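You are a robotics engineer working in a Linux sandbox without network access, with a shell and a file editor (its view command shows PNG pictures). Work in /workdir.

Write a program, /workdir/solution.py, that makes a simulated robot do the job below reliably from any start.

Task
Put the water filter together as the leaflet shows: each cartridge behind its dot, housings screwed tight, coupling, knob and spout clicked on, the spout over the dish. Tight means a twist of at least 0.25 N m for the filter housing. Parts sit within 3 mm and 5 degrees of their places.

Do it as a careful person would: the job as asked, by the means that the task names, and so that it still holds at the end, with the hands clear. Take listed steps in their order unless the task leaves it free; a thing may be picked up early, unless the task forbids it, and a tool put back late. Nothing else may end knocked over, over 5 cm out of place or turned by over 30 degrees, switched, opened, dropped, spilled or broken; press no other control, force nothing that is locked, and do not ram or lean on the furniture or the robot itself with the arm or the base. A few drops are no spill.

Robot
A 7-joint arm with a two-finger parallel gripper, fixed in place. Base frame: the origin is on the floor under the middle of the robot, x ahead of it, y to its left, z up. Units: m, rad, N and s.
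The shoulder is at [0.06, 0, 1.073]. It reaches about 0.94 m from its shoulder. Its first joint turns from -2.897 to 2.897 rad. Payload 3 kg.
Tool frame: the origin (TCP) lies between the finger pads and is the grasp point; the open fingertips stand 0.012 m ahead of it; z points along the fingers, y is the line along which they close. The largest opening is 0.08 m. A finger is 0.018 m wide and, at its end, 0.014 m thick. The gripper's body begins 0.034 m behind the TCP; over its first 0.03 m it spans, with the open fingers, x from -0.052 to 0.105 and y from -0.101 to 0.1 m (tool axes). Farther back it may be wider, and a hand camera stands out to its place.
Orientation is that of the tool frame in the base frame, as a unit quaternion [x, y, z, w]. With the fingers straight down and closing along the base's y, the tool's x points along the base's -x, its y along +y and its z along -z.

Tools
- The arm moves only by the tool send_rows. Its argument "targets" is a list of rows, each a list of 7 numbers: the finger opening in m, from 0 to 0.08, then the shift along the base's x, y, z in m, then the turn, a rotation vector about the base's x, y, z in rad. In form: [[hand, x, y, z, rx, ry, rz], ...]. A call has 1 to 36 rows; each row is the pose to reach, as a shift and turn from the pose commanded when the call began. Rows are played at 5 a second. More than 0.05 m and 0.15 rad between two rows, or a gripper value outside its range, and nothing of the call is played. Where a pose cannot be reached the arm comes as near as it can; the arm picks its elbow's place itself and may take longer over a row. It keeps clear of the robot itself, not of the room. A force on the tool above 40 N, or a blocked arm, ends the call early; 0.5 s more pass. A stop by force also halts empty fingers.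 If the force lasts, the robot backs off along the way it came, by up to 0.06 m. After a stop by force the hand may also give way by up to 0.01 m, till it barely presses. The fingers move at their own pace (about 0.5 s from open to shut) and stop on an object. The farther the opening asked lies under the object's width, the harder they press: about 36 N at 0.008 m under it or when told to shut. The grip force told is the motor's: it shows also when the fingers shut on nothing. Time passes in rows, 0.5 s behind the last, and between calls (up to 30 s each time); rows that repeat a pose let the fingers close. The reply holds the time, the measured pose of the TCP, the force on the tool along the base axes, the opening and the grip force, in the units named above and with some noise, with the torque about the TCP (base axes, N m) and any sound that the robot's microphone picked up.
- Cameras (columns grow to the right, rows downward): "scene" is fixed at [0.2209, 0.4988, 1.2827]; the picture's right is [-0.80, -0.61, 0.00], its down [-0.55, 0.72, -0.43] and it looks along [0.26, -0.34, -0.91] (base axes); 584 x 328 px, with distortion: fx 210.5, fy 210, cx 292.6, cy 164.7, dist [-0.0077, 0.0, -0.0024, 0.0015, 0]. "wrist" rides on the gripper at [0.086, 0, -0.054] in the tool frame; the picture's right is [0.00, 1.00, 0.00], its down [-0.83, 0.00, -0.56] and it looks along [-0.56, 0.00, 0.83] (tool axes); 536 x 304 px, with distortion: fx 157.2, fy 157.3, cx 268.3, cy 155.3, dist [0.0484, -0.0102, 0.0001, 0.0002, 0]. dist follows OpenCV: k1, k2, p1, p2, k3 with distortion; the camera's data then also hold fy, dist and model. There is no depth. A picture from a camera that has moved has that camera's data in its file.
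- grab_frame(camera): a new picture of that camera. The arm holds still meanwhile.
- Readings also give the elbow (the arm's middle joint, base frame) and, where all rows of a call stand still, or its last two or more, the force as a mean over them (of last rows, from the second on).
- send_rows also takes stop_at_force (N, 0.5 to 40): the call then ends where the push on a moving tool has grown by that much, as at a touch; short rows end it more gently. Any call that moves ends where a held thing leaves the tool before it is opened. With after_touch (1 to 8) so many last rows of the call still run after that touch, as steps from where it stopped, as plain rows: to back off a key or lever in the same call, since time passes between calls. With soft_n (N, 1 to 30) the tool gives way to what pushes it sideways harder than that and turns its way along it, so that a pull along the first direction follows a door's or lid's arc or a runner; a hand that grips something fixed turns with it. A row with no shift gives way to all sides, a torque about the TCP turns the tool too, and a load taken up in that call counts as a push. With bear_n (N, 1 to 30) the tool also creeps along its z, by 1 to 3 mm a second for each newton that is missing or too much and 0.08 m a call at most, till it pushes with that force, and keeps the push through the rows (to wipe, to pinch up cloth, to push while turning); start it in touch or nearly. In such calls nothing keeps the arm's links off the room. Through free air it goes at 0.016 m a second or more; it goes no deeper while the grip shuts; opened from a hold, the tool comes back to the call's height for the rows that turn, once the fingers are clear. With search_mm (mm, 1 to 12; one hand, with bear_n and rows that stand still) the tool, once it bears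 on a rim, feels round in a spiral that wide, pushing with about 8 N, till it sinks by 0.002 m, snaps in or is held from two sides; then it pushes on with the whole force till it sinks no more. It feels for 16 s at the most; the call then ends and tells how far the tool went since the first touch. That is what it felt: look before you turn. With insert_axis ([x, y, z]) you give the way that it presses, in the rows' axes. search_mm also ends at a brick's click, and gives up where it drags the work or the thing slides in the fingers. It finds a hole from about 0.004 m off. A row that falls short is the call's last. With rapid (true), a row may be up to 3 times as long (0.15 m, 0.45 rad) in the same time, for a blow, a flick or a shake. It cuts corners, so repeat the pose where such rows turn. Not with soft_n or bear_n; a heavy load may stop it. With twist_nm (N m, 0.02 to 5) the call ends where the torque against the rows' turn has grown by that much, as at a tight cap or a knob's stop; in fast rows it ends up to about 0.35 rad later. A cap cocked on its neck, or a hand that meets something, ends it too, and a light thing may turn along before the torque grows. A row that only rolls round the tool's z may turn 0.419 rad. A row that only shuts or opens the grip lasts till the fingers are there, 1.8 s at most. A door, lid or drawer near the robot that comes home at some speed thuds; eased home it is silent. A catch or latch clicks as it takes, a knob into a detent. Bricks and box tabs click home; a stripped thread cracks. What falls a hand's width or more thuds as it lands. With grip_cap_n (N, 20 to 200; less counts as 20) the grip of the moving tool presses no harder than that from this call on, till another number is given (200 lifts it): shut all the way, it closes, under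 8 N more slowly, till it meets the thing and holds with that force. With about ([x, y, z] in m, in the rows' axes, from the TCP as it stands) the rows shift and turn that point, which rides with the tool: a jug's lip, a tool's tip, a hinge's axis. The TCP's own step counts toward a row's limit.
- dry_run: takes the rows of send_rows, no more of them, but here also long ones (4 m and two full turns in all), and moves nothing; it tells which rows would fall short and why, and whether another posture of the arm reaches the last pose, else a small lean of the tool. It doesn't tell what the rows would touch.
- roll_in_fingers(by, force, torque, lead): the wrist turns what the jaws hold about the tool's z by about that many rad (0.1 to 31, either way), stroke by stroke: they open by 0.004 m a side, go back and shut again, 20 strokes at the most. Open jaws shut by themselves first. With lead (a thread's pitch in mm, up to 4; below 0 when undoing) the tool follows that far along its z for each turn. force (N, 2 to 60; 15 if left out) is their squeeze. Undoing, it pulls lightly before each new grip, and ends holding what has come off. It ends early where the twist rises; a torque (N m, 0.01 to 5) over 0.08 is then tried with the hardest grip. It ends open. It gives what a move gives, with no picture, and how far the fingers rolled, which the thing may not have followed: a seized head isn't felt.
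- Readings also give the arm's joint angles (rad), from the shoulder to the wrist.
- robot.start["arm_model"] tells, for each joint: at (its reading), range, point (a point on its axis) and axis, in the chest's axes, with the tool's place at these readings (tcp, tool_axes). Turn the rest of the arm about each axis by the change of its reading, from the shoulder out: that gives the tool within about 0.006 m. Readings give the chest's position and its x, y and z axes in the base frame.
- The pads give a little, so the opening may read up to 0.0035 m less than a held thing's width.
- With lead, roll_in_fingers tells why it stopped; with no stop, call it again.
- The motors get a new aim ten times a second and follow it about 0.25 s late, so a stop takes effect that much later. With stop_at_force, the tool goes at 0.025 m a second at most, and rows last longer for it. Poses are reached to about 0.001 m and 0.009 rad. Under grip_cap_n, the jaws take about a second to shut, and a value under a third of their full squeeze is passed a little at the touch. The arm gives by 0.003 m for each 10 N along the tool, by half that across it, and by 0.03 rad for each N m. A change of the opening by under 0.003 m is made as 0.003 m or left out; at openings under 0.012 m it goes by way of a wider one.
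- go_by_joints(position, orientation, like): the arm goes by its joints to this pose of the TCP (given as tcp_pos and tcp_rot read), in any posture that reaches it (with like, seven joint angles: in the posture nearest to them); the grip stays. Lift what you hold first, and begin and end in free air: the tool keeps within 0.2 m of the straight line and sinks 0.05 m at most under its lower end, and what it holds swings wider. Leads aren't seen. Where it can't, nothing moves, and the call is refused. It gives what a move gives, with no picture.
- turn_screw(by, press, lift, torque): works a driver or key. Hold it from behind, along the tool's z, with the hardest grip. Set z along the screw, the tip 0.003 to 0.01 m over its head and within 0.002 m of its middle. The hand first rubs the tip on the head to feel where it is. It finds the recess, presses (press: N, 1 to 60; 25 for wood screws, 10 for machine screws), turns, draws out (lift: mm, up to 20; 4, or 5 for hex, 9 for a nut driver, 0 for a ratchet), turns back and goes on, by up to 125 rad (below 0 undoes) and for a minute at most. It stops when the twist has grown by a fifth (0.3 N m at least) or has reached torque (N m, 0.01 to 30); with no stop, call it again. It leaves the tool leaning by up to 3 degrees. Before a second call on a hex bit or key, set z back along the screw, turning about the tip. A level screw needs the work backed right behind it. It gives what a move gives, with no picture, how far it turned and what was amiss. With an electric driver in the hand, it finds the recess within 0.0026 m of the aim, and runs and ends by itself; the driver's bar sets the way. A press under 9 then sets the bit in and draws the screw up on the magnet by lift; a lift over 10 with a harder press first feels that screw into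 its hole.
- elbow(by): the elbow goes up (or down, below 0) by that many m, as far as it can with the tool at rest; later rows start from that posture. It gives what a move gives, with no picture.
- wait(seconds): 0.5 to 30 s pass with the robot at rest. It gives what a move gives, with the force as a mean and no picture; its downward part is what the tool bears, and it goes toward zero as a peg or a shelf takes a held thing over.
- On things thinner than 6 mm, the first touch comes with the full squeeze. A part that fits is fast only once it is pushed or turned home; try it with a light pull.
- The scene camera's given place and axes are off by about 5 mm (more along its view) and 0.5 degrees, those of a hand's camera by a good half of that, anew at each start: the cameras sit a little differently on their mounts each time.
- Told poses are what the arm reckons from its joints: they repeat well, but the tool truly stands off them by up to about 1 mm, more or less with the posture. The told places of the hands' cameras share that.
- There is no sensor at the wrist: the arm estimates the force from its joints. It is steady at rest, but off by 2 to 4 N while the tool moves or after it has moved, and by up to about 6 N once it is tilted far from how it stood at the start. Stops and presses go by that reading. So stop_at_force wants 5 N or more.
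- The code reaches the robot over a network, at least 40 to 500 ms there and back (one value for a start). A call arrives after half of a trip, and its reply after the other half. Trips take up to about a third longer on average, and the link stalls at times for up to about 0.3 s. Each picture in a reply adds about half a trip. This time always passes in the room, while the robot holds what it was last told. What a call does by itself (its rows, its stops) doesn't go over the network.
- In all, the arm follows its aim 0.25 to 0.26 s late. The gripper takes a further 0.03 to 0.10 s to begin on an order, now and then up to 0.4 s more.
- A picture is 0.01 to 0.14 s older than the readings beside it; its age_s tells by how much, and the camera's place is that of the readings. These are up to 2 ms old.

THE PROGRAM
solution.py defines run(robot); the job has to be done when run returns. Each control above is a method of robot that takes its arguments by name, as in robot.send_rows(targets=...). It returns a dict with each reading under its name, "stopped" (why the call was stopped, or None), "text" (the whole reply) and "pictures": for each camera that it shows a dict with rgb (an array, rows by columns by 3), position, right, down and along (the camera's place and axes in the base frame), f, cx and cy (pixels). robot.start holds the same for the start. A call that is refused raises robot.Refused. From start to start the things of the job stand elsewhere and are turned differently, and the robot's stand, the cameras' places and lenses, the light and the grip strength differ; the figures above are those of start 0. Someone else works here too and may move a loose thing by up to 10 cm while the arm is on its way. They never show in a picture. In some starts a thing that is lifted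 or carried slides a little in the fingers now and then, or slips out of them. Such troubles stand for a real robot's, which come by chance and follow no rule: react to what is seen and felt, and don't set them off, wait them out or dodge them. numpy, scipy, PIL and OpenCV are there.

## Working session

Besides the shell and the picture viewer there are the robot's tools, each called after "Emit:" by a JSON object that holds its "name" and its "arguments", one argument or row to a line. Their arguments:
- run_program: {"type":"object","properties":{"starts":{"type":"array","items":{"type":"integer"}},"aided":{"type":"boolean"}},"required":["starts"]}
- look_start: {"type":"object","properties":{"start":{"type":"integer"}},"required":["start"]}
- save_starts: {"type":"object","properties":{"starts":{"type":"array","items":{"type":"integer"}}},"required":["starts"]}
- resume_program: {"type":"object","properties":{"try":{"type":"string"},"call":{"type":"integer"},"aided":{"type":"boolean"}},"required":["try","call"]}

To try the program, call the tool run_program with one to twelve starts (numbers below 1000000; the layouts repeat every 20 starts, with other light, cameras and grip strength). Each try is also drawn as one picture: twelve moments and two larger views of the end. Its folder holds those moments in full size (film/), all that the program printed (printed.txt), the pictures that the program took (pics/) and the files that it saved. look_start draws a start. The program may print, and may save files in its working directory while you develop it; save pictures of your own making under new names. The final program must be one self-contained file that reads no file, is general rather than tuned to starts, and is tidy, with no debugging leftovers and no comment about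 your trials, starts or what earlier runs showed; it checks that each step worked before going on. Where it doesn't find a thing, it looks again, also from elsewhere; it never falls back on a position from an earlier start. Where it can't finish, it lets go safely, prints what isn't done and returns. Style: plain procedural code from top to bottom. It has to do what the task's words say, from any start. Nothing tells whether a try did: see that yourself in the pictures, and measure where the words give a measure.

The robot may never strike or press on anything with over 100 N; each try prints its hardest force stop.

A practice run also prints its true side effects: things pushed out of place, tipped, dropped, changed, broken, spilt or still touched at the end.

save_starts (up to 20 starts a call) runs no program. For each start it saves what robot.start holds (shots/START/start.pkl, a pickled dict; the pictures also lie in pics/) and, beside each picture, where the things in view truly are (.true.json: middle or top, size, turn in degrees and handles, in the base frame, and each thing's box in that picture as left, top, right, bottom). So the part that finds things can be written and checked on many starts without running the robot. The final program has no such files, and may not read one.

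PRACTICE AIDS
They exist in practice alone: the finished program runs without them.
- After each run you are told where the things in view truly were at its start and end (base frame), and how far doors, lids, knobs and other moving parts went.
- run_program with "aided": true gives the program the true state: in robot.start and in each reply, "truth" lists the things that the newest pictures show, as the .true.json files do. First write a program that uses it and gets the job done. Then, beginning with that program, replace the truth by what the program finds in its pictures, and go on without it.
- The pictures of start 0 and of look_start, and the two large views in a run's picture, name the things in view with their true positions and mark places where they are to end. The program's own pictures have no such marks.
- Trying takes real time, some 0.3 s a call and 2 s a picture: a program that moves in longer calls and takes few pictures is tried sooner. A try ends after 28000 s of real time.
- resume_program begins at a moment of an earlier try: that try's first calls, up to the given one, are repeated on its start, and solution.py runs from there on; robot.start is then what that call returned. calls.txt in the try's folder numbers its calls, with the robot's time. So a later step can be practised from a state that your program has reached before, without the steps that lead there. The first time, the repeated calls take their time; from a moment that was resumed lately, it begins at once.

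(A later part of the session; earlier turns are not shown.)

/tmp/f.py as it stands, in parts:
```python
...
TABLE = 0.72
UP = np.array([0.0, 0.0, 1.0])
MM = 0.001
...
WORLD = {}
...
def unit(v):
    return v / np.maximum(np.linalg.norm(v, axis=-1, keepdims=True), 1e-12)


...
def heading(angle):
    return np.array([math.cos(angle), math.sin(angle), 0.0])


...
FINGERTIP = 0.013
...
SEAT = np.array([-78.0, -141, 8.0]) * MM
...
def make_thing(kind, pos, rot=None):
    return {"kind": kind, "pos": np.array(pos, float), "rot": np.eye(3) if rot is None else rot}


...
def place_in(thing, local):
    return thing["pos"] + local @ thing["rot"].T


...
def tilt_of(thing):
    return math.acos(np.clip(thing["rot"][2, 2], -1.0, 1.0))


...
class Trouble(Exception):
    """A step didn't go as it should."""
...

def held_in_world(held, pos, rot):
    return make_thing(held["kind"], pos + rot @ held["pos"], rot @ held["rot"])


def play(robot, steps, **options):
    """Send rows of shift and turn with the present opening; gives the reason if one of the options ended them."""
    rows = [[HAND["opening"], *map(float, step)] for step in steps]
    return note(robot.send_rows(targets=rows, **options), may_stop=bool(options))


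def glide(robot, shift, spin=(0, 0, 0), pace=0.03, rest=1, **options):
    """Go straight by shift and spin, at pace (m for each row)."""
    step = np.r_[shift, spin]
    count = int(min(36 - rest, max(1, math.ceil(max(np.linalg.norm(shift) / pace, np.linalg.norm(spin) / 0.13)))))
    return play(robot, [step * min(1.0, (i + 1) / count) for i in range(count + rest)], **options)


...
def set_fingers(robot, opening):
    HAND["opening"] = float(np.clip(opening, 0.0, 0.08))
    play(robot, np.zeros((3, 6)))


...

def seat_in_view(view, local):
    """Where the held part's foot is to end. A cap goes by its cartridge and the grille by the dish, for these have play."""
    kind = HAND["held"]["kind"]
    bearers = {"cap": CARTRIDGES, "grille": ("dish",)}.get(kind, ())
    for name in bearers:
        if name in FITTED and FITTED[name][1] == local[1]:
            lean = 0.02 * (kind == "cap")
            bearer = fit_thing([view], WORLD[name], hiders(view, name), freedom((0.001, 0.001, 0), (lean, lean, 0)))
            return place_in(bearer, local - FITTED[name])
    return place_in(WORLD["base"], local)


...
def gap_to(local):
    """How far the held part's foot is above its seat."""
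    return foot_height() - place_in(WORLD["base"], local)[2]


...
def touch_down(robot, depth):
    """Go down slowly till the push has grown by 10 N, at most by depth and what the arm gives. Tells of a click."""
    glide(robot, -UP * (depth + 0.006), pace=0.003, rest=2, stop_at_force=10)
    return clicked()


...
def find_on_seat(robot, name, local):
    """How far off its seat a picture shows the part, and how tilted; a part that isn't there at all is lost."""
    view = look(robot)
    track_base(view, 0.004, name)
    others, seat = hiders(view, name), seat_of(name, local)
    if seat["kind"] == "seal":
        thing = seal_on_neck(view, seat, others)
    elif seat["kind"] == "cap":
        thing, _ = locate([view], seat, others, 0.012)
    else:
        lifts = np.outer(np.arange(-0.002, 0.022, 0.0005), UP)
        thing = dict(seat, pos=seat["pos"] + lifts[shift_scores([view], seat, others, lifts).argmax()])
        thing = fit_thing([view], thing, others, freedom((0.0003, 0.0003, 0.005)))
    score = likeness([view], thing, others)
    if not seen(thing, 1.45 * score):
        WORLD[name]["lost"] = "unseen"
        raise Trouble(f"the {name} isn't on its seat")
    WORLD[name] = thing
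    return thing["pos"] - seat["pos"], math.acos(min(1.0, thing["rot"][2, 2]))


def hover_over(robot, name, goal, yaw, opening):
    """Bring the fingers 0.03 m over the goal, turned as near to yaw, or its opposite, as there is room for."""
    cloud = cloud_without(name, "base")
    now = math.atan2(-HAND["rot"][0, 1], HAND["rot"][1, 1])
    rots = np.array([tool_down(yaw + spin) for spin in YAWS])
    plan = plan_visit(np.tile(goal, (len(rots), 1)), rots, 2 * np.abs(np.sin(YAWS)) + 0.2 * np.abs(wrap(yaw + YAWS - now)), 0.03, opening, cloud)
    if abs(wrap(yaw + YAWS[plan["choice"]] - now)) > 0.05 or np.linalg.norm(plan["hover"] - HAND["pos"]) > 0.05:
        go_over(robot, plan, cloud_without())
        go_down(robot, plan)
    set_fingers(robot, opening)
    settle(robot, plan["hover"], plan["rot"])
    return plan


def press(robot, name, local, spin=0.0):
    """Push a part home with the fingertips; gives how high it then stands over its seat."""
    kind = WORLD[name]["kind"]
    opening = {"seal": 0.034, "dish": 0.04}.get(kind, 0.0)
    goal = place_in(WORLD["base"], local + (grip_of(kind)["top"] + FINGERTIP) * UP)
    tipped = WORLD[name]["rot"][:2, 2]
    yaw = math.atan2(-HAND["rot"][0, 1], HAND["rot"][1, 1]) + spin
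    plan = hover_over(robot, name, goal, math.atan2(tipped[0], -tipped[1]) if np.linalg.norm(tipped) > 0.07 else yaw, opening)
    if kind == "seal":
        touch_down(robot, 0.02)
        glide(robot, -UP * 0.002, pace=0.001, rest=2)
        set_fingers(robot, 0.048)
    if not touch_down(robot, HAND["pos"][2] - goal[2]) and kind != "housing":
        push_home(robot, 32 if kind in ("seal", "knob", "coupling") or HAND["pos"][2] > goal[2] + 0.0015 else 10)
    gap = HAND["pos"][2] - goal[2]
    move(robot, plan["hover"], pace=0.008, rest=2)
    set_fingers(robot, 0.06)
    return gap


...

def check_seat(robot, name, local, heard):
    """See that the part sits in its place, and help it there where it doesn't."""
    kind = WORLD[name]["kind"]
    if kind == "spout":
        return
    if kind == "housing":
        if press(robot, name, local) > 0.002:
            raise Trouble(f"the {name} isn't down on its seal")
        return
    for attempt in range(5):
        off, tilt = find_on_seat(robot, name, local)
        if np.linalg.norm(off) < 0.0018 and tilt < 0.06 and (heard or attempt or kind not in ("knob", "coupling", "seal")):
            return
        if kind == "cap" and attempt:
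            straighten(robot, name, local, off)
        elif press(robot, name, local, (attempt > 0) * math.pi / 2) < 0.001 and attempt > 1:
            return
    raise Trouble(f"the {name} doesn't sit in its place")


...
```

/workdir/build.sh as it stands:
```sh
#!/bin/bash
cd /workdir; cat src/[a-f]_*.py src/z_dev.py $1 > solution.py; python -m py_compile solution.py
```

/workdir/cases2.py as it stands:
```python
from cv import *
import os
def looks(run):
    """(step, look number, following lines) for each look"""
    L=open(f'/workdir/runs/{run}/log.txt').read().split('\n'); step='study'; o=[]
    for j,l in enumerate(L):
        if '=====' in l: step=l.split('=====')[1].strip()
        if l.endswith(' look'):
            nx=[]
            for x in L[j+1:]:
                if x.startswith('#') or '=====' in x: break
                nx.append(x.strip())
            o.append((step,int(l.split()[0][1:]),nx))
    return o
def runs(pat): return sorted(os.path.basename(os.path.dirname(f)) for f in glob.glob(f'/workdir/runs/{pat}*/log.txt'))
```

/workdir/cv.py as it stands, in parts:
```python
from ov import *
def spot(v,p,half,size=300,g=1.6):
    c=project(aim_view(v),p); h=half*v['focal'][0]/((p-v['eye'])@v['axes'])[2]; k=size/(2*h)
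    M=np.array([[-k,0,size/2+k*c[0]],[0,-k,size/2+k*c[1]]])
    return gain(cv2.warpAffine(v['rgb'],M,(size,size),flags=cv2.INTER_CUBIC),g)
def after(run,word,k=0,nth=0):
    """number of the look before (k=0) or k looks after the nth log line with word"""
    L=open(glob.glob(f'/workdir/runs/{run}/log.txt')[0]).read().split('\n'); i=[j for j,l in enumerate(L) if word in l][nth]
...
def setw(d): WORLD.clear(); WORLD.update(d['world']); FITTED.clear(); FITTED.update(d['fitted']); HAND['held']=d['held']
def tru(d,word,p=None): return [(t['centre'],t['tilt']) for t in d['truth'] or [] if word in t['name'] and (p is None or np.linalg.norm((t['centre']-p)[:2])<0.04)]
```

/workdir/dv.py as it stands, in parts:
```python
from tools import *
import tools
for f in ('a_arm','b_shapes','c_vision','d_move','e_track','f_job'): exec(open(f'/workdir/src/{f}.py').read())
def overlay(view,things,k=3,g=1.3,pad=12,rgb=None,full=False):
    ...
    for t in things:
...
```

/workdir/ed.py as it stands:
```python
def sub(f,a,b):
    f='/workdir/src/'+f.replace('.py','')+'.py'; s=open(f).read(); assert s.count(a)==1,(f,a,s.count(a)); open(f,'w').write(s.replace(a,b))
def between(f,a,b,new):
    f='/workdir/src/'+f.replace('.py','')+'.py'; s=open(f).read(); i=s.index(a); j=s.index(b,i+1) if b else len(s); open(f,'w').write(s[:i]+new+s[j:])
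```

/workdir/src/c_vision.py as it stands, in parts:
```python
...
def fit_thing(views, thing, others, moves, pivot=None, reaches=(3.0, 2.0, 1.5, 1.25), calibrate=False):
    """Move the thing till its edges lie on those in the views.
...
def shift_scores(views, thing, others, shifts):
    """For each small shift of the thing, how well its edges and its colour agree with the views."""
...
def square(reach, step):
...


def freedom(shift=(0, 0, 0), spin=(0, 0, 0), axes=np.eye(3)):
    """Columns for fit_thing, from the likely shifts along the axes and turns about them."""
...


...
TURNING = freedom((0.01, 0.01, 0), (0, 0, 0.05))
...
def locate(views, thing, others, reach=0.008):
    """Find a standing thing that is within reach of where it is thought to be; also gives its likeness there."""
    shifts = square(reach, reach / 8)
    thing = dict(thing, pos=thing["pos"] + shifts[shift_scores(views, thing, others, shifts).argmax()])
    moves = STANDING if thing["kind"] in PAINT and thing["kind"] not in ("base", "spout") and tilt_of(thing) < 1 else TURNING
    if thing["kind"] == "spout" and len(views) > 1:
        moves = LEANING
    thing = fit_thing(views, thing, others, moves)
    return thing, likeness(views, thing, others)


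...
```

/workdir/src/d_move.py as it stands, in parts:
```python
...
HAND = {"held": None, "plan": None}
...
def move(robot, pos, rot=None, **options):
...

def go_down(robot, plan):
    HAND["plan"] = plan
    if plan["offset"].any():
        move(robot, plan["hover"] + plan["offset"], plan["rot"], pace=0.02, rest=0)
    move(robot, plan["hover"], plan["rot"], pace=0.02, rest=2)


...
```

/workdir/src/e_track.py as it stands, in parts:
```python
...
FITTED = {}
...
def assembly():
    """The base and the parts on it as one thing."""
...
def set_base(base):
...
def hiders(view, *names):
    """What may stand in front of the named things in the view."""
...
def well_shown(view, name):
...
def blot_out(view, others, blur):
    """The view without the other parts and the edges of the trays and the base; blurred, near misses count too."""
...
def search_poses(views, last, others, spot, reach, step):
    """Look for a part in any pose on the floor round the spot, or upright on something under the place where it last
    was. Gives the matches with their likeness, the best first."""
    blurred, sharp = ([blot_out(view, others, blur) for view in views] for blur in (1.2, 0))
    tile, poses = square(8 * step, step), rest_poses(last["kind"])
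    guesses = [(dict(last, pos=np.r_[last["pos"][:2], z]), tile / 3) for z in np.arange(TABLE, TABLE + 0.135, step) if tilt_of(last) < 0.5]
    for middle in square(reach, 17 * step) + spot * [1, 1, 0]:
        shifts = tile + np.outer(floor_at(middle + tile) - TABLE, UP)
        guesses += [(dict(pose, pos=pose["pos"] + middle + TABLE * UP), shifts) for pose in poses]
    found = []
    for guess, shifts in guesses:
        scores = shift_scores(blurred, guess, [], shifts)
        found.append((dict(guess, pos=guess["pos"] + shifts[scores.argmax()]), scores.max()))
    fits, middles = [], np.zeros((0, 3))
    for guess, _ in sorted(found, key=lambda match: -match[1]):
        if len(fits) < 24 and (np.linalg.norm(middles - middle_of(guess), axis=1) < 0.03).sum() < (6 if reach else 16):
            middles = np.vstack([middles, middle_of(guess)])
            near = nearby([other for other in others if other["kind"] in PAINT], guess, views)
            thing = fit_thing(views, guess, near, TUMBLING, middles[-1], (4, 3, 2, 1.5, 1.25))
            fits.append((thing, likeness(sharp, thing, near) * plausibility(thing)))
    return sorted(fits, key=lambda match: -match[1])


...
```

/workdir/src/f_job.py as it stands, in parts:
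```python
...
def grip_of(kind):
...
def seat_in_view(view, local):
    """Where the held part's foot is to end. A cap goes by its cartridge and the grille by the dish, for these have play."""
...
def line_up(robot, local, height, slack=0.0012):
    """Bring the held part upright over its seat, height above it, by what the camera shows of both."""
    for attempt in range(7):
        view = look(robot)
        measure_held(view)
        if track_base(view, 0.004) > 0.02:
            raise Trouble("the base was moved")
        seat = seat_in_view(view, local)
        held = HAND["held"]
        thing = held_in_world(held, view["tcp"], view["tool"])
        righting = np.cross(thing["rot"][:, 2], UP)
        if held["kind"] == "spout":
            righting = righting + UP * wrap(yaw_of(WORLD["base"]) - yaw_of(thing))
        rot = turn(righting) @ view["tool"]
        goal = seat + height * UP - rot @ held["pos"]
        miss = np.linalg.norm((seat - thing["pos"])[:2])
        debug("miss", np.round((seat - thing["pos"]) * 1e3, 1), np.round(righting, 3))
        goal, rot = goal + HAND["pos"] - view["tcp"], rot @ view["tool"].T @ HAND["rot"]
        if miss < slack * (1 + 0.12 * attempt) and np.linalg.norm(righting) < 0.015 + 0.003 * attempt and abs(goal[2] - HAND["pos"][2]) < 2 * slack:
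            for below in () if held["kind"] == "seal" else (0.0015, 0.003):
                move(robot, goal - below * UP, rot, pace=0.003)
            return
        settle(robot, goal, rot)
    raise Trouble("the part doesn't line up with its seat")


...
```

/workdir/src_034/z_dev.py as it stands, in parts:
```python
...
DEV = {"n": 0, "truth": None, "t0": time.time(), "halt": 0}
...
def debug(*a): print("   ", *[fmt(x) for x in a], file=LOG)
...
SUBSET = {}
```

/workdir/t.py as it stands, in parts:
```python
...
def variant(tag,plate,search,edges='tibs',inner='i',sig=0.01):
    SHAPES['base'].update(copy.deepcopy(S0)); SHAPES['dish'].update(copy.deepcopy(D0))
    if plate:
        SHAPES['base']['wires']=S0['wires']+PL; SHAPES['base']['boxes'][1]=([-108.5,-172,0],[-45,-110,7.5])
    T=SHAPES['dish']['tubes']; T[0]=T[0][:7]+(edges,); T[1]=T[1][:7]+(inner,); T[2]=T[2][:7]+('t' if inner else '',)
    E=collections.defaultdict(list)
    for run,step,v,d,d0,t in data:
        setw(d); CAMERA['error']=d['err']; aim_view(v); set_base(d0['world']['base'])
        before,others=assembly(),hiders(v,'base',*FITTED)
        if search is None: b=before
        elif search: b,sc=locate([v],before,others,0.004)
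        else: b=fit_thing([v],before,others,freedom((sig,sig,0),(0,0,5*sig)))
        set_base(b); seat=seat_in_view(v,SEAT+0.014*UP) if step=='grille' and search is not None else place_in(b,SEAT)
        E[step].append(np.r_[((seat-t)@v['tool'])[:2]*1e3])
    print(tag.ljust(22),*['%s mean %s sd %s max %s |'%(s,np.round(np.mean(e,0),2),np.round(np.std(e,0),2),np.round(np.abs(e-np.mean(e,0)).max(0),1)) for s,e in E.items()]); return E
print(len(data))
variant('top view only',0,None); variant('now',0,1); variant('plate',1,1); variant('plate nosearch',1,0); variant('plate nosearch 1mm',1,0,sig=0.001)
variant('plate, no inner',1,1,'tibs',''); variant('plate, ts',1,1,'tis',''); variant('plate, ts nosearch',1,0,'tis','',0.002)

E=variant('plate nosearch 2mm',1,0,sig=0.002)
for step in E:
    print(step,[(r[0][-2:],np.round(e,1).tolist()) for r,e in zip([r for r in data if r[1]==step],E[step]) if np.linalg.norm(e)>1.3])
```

```bash
cd /workdir && python - <<'EOF'
s=open('t.py').read()
s=s.replace("((seat-t)@v['tool'])[:2]","((seat-t)*[1,1,0]@v['tool'])[:2]")
s=s.replace("elif search: b,sc=","""elif search<1:
            shifts=square(0.004,0.0005); b=dict(before,pos=before['pos']+shifts[(shift_scores([v],before,others,shifts)*(1-search*np.linalg.norm(shifts,axis=1)/0.004)).argmax()]); b=fit_thing([v],b,others,TURNING)
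        elif search: b,sc=""")
s=s.replace("elif search<1:","elif 0<search<1:")
s=s[:s.index("variant('top view only'")]+"""
variant('top view only',0,None)
for a in (('now',0,1),('now prior',0,0.15),('now prior .3',0,0.3),('now nosearch',0,0),('plate',1,1),('plate prior',1,0.15),('plate nosearch',1,0)):
    E=variant(*a)
    print('      ',[(r[0][-2:],np.round(e,1).tolist()) for r,e in zip([r for r in data if r[1]=='grille'],E['grille']) if np.linalg.norm(e)>1.7])
"""
open('t.py','w').write(s)
EOF
python t.py 2>&1 | grep -v bearer
```

```text
93
top view only          dish mean [-0.38 -0.52] sd [0.89 0.84] max [1.9 2.9] | grille mean [-0.31 -0.32] sd [1.03 0.59] max [2.7 1.7] |
now                    dish mean [-0.07  0.25] sd [0.63 0.82] max [1.4 3.4] | grille mean [-0.37  0.13] sd [1.13 0.58] max [4.4 1.6] |
       [('74', [-4.7, 1.7]), ('74', [-2.9, 0.3]), ('74', [-4.6, 1.5])]
now prior              dish mean [-0.07  0.25] sd [0.63 0.82] max [1.4 3.3] | grille mean [-0.31  0.12] sd [1.2  0.57] max [4.4 1.6] |
       [('35', [2.1, 0.4]), ('35', [1.8, 0.8]), ('74', [-4.7, 1.7]), ('74', [-2.9, 0.3]), ('74', [-4.6, 1.5])]
now prior .3           dish mean [-0.07  0.25] sd [0.63 0.82] max [1.4 3.4] | grille mean [-0.21  0.07] sd [0.89 0.48] max [2.7 1. ] |
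       [('35', [2.1, 0.4]), ('35', [1.8, 0.8]), ('74', [-2.3, 0.5]), ('74', [-2.9, 0.3]), ('74', [-2.2, 0.4])]
now nosearch           dish mean [-0.07  0.25] sd [0.63 0.82] max [1.4 3.4] | grille mean [-0.21  0.07] sd [0.89 0.48] max [2.7 1. ] |
       [('35', [2.1, 0.4]), ('35', [1.8, 0.8]), ('74', [-2.3, 0.5]), ('74', [-2.9, 0.3]), ('74', [-2.2, 0.4])]
plate                  dish mean [-1.27 -0.38] sd [0.61 0.91] max [1.6 3.2] | grille mean [-0.35  0.08] sd [0.87 0.7 ] max [2.7 2.9] |
       [('35', [0.2, 3.0]), ('64', [-2.2, -2.0]), ('74', [-2.3, 0.5]), ('74', [-3.0, 0.2]), ('74', [-2.3, 0.4])]
plate prior            dish mean [-1.27 -0.38] sd [0.61 0.91] max [1.6 3.2] | grille mean [-0.28  0.06] sd [0.85 0.49] max [2.8 1. ] |
       [('74', [-2.3, 0.5]), ('74', [-3.0, 0.2]), ('74', [-2.2, 0.4])]
plate nosearch         dish mean [-1.27 -0.38] sd [0.61 0.91] max [1.6 3.2] | grille mean [-0.28  0.06] sd [0.85 0.49] max [2.7 1. ] |
       [('74', [-2.4, 0.4]), ('74', [-3.0, 0.2]), ('74', [-2.2, 0.3])]
```

```bash
cd /workdir && cat > t.py <<'EOF'
from ed import *
sub('c_vision','''    """Find a standing thing that is within reach of where it is thought to be; also gives its likeness there."""
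    shifts = square(reach, reach / 8)
    thing = dict(thing, pos=thing["pos"] + shifts[shift_scores(views, thing, others, shifts).argmax()])
''','''    """Find a standing thing that is within reach of where it is thought to be; also gives its likeness there.
    The base is heavy, so it is rather taken to have stayed."""
    shifts = square(reach, reach / 8)
    odds = 1 - 0.3 * (thing["kind"] == "base") * np.linalg.norm(shifts, axis=1) / reach
    thing = dict(thing, pos=thing["pos"] + shifts[(odds * shift_scores(views, thing, others, shifts)).argmax()])
''')
sub('d_move','''    move(robot, plan["hover"], plan["rot"], pace=0.02, rest=2)
''','''    move(robot, plan["hover"] + 0.008 * UP, plan["rot"], pace=0.02, rest=0)
    move(robot, plan["hover"], plan["rot"], pace=0.004, rest=2)
''')
sub('f_job','''    go_down(robot, plan)
    if kind == "housing":
        line_up(''','''    height = grip_of(kind)["hover"] + 0.004 * (kind == "seal")
    go_down(robot, dict(plan, hover=place_in(WORLD["base"], local) + height * UP - plan["rot"] @ HAND["held"]["pos"]))
    if kind == "housing":
        line_up(''')
sub('f_job','''by what the camera shows of both."""
    for attempt in range(7):
''','''by what the camera shows of both."""
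    seats = []
    for attempt in range(7):
''')
sub('f_job','''        seat = seat_in_view(view, local)
''','''        seats.append(seat_in_view(view, local))
        seat = np.mean([seat for seat in seats if np.linalg.norm(seat - seats[-1]) < 0.004], 0)
''')
sub('e_track','''    blurred, sharp = ([blot_out(view, others, blur) for view in views] for blur in (1.2, 0))
''','''    blots = [other for other in others if (last["kind"], other["kind"]) != ("seal", "base")]
    blurred, sharp = ([blot_out(view, blots, blur) for view in views] for blur in (1.2, 0))
''')
EOF
python t.py; cat > t2.py <<'EOF'
from cases2 import *
import dv
for run in runs('03[345]'):
    for s,n,nx in looks(run):
        if s=='grille' and any(x.startswith('over seat') for x in nx):
            v,d=V(run,n); setw(d); WORLD.pop('grille',None)
            b=locate([v],assembly(),hiders(v,'base',*FITTED)+[make_thing('grille',place_in(WORLD['base'],SEAT+0.014*UP))][:0],0.004)[0]; set_base(b)
            seat=make_thing('grille',place_in(b,SEAT+0.014*UP)); oth=hiders(v,'grille')
            t,sc=locate([v],seat,oth,0.007)
            t2=fit_thing([v],t,oth,freedom((0.003,0.003,0.002),(0.1,0.1,0)))
            g=tru(d,'grille')[0]
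            print(run[-2:],np.round((t['pos']-seat['pos'])[:2]*1e3,1),round(sc,2),'| free',np.round((t2['pos']-seat['pos'])*1e3,1),round(math.degrees(tilt_of(t2))),'| true',np.round((np.array(g[0])-tru(d,'dish')[0][0])*1e3),g[1],[x for x in nx if x.startswith('over')][0][17:])
EOF
python t2.py
```

```text
20 [0.7 0.2] 0.59 | free [ 1.3 -0.  -0.7] 1 | true [0. 0. 9.] 0 [-0.0, -0.0, -2.0] 0 0.58
20 [-2.1  0.6] 0.59 | free [-1.4  0.4 -0.8] 1 | true [0. 0. 9.] 0 [-0.0, 0.1, -2.2] 0 0.59
20 [-0.6  0.6] 0.5 | free [-0.5  0.6 -0.1] 3 | true [0. 1. 9.] 0 [-0.1, 0.0, 0.0] 0 0.44
23 [0.8 0.5] 0.51 | free [ 1.5  1.6 -0.9] 0 | true [1. 1. 9.] 0 [0.1, -0.1, -0.9] 0 0.44
27 [0.4 0.1] 0.52 | free [ 1.2  0.1 -0.8] 1 | true [-1. -1.  9.] 0 [0.0, 0.1, 0.6] 0 0.53
29 [-0.6 -0.2] 0.56 | free [-0.1 -0.5 -0.6] 1 | true [-1.  0.  9.] 0 [-0.1, -0.1, -1.7] 0 0.55
30 [ 0.  -0.3] 0.61 | free [ 1.2 -0.3 -1.1] 1 | true [-1.  0.  9.] 0 [0.0, -0.1, -0.1] 0 0.6
31 [-0.4 -1.1] 0.57 | free [ 0.3 -1.4 -0.8] 1 | true [ 0. -1.  9.] 0 [-0.1, -0.2, 0.2] 0 0.49
32 [-0.3  0.4] 0.58 | free [ 0.7  0.5 -1. ] 1 | true [0. 0. 9.] 0 [0.0, 0.1, -0.3] 0 0.59
33 [0.4 0.5] 0.6 | free [ 1.3  0.6 -0.9] 1 | true [0. 0. 9.] 0 [0.0, 0.2, 0.4] 0 0.6
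35 [-3.  -1.7] 0.55 | free [-1.8 -1.6 -0.6] 1 | true [-1.  0.  9.] 0 [0.0, -0.1, -1.5] 0 0.45
37 [0.8 0.1] 0.59 | free [ 2.   0.1 -1.1] 1 | true [-1.  0.  9.] 0 [0.0, 0.0, 0.7] 0 0.56
38 [-0.  -0.5] 0.58 | free [ 1.1 -0.4 -1.1] 1 | true [0. 0. 9.] 0 [0.0, -0.2, -0.1] 0 0.58
39 [ 0.9 -0.1] 0.6 | free [ 2.2  0.  -1.6] 1 | true [0. 0. 9.] 0 [0.0, 0.1, -1.0] 0 0.61
41 [-2.   1.6] 0.55 | free [-1.   0.9 -1.2] 1 | true [0. 0. 9.] 0 [0.1, 0.2, -1.9] 0 0.55
41 [-1.4  1.4] 0.55 | free [-0.6  0.8 -1. ] 2 | true [0. 0. 9.] 0 [0.1, 0.2, -1.8] 0 0.57
41 [-0.7  0.2] 0.54 | free [-0.4  1.4 -1.3] 2 | true [0. 0. 9.] 0 [-0.2, 0.0, 0.0] 0 0.55
45 [0.6 0.3] 0.56 | free [ 1.4  0.4 -0.7] 1 | true [0. 0. 9.] 0 [0.0, 0.1, 0.4] 0 0.55
47 [ 0.2 -0.4] 0.57 | free [ 0.9 -0.3 -0.8] 1 | true [0. 0. 9.] 0 [0.0, -0.2, 0.0] 0 0.58
49 [1.  0.6] 0.6 | free [ 1.6  0.6 -0.6] 1 | true [0. 1. 9.] 180 [-0.0, 0.0, 6.4] 0 0.38
49 [-0.8 -1.9] 0.59 | free [-0.1 -2.  -0.7] 1 | true [0. 0. 9.] 180 [0.0, 0.2, 0.6] 0 0.58
59 [0.2 0.6] 0.6 | free [ 1.3  0.7 -1.5] 2 | true [-1.  1.  9.] 0 [0.0, 0.2, 0.3] 0 0.63
61 [0.1 0.8] 0.56 | free [ 0.6  0.8 -0.5] 1 | true [-1.  1.  9.] 0 [0.0, 0.1, 0.3] 0 0.56
62 [0.2 0.2] 0.54 | free [ 0.6  0.2 -0.3] 0 | true [0. 1. 9.] 0 [-0.0, -0.1, -0.7] 0 0.56
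63 [0.5 0.2] 0.46 | free [0.3 0.1 0.1] 0 | true [0. 0. 9.] 0 [0.0, -0.0, 0.3] 0 0.45
64 [-0.3  0.9] 0.58 | free [ 0.3  1.2 -0.5] 0 | true [0. 1. 9.] 0 [-0.1, 0.2, -0.0] 0 0.51
65 [0.2 0.2] 0.52 | free [ 0.7  0.4 -0.5] 1 | true [0. 0. 9.] 0 [0.0, 0.1, 0.3] 0 0.52
66 [1.  0.7] 0.55 | free [ 1.9  0.8 -0.5] 0 | true [1. 1. 9.] 0 [-0.0, 0.1, 0.6] 0 0.48
67 [ 0.5 -0.2] 0.59 | free [ 1.1 -0.4 -0.6] 1 | true [1. 0. 9.] 0 [0.1, 0.0, 0.3] 0 0.59
68 [0.2 0.9] 0.45 | free [ 0.7  1.4 -0.4] 1 | true [1. 1. 9.] 0 [-0.1, 0.1, 0.3] 0 0.45
69 [-0.4  1.2] 0.59 | free [ 0.4  1.2 -0.6] 0 | true [1. 1. 9.] 0 [-0.0, 0.2, 0.0] 0 0.54
74 [8.5 0.3] 0.44 | free [7.4 0.4 0.2] 3 | true [ 5. -1. 11.] 10 [0.0, -0.0, 3.1] 0 0.41
74 [ 6.2 -0.4] 0.54 | free [ 6.3 -0.3 -0.7] 2 | true [ 5.  0. 11.] 8 [-0.0, -0.1, 6.0] 0 0.48
74 [3.  0.9] 0.49 | free [3.7 0.3 0.6] 5 | true [ 3.  0. 11.] 6 [0.0, -0.0, -0.2] 0 0.21
76 [ 0.  -0.2] 0.57 | free [ 1.   0.  -0.7] 0 | true [0. 0. 9.] 0 [0.0, -0.1, -0.1] 0 0.58
79 [-0.1 -0.4] 0.6 | free [ 0.9 -0.3 -1.3] 0 | true [0. 0. 9.] 0 [0.1, -0.2, -0.4] 0 0.59
```

```bash
cd /workdir && cat > t2.py <<'EOF'
from cases2 import *
import dv
o=[]
for run in runs('03[35]'):
    ls=[(s,n,nx) for s,n,nx in looks(run) if s in ('seal 3','seal 2','ceramic') and any(x.startswith('held') for x in nx) and not any(x.startswith('miss') for x in nx)]
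    txt=run[-2:]
    for s,n,nx in ls[:3]:
            v,d=V(run,n); setw(d)
            if 'grille' not in FITTED or not well_shown(v,'grille'): continue
            FITTED.pop('grille')
            b=locate([v],assembly(),hiders(v,'base',*FITTED),0.008)[0]; set_base(b)
            seat=make_thing('grille',place_in(b,SEAT+0.014*UP)); oth=hiders(v,'grille')
            t,sc=locate([v],seat,oth,0.007)
            g=tru(d,'grille')[0]; tb=tru(d,'dish')[0][0]
            txt+=' %s %.2f'%(np.round((t['pos']-seat['pos'])[:2]*1e3,1),sc)
    print(txt,'| true',np.round((np.array(g[0])-tb)*1e3)[:2])
EOF
python t2.py
```

```text
20 [-0.1  1.4] 0.60 | true [0. 1.]
23 [0.9 1.6] 0.60 | true [1. 1.]
27 | true [1. 1.]
29 [-0.3  0.2] 0.57 | true [-1.  0.]
30 | true [-1.  0.]
31 [ 0.  -0.6] 0.59 | true [1. 0.]
32 | true [1. 0.]
33 [0.8 1.2] 0.61 | true [0. 1.]
35 [ 0.5 -0.9] 0.60 | true [0. 0.]
37 | true [0. 0.]
38 [-0.4  0.1] 0.60 | true [0. 0.]
39 [1.  0.9] 0.58 | true [-1.  0.]
61 [0.1 1.2] 0.60 | true [-1.  1.]
62 [0.8 0.4] 0.60 | true [0. 1.]
63 | true [0. 1.]
64 | true [0. 1.]
65 | true [0. 1.]
66 [2.6 0.8] 0.61 | true [1. 0.]
67 | true [1. 0.]
68 [1.4 2.1] 0.58 | true [1. 1.]
69 [-0.   1.3] 0.60 | true [0. 0.]
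74 | true [0. 0.]
76 | true [0. 0.]
79 | true [0. 0.]
```

```bash
cd /workdir && cat > t.py <<'EOF'
from ed import *
sub('f_job','''def seat_in_view(view, local):
    """Where the held part's foot is to end. A cap goes by its cartridge and the grille by the dish, for these have play."""
    kind = HAND["held"]["kind"]
''','''def seat_in_view(view, kind, local):
    """Where a part's foot is to end. A cap goes by its cartridge and the grille by the dish, for these have play."""
''')
sub('f_job','seats.append(seat_in_view(view, local))','seats.append(seat_in_view(view, HAND["held"]["kind"], local))')
sub('f_job','''    elif seat["kind"] == "cap":
        thing, _ = locate([view], seat, others, 0.012)
''','''    elif seat["kind"] == "cap":
        thing, _ = locate([view], seat, others, 0.012)
    elif seat["kind"] == "grille":
        seat["pos"] = seat_in_view(view, "grille", local)
        thing, _ = locate([view], seat, others, 0.008)
''')
sub('f_job','''def check_seat(robot''','''def rub_in(robot, name, local):
    """See from the side whether the grille lies in the dish. If it rests on the rim, rub it in with the shut fingertips."""
    goal = place_in(WORLD["base"], local + (grip_of("grille")["top"] + FINGERTIP) * UP)
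    yaw = hand_yaw() + math.pi / 2
    for attempt in range(4):
        hover_over(robot, name, goal + 0.01 * UP, yaw, 0.05)
        off, _ = find_on_seat(robot, name, local)
        if np.linalg.norm(off @ HAND["rot"] * [0.5, 1, 0]) < 0.0018 + 0.0002 * attempt:
            return
        set_fingers(robot, 0.0)
        move(robot, goal + off / 2 + 0.005 * UP, pace=0.005, rest=2)
        play(robot, np.zeros((10, 6)), bear_n=6)
        glide(robot, -unit(off) * (np.linalg.norm(off) + 0.001), pace=0.0005, rest=3, bear_n=6)
        glide(robot, 0.02 * UP, pace=0.004)
    raise Trouble(f"the {name} doesn't lie in the dish")


def check_seat(robot''')
sub('f_job','''    if kind == "housing":
        if press(robot''','''    if kind == "grille":
        rub_in(robot, name, local)
        return
    if kind == "housing":
        if press(robot''')
sub('f_job','''    now = math.atan2(-HAND["rot"][0, 1], HAND["rot"][1, 1])
''','''    now = hand_yaw()
''')
sub('f_job','''    yaw = math.atan2(-HAND["rot"][0, 1], HAND["rot"][1, 1]) + spin
''','''    yaw = hand_yaw() + spin
''')
sub('d_move','''def held_in_world(''','''def hand_yaw():
    return math.atan2(-HAND["rot"][0, 1], HAND["rot"][1, 1])


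def held_in_world(''')
EOF
python t.py
cat > exp_grille.py <<'EOF'


SUBSET.update({k: ("dish", "knob", "grille", "seal") for k in range(20)})
WRONG = {0: (3.5, 0), 2: (-3.5, 0), 5: (5, 0), 8: (-5, 0), 10: (0, 3.5), 14: (2.5, 0), 17: (-2.7, 1), 19: (4, -1.5)}
DEV["cap"] = 1100
real_seat, real_insert, real_steps, real_leave = seat_in_view, insert, dev_steps, leave
def dev_steps(steps, robot): return [s for s in real_steps(steps, robot) if s[0] not in ("seal 1", "seal 2")]
def seat_in_view(view, kind, local):
    seat = real_seat(view, kind, local)
    if kind == "grille" and HAND["held"] and DEV["layout"] in WRONG:
        x, y = WRONG[DEV["layout"]]
        seat = seat + MM * (x * heading(hand_yaw()) + y * heading(hand_yaw() + math.pi / 2))
    return seat
def insert(robot, local):
    if HAND["held"]["kind"] != "grille" or DEV["layout"] not in WRONG:
        return real_insert(robot, local)
    line_up(robot, local, 0.011); touch_down(robot, gap_to(local)); debug("gap", gap_to(local) * 1e3, "WRONG", WRONG.pop(DEV["layout"]))
    return False
def leave(robot, local):
    held = HAND["held"]
    if held["kind"] != "seal" or DEV.get("dropped"):
        return real_leave(robot, local)
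    DEV["dropped"] = True
    rng = np.random.default_rng(DEV["layout"])
    glide(robot, np.r_[rng.normal(size=2) * 0.002, rng.uniform(0.002, 0.012)], pace=0.003)
    HAND["held"] = None; set_fingers(robot, 0.012)
    thing = held_in_world(held, HAND["pos"], HAND["rot"])
    WORLD[held["name"]] = dict(thing, pos=np.r_[thing["pos"][:2], TABLE], lost="fallen")
    raise Trouble("DROPPED on purpose")
real_find = find_on_seat
def find_on_seat(robot, name, local):
    try: return real_find(robot, name, local)
    finally: debug("true", [(t["centre"], t["tilt"]) for t in DEV["truth"] or [] if ("drip" in t["name"] and name == "grille")])
EOF
./build.sh exp_grille.py; python final.py /tmp/f.py
```

```text
2174 lines; longest 148
```

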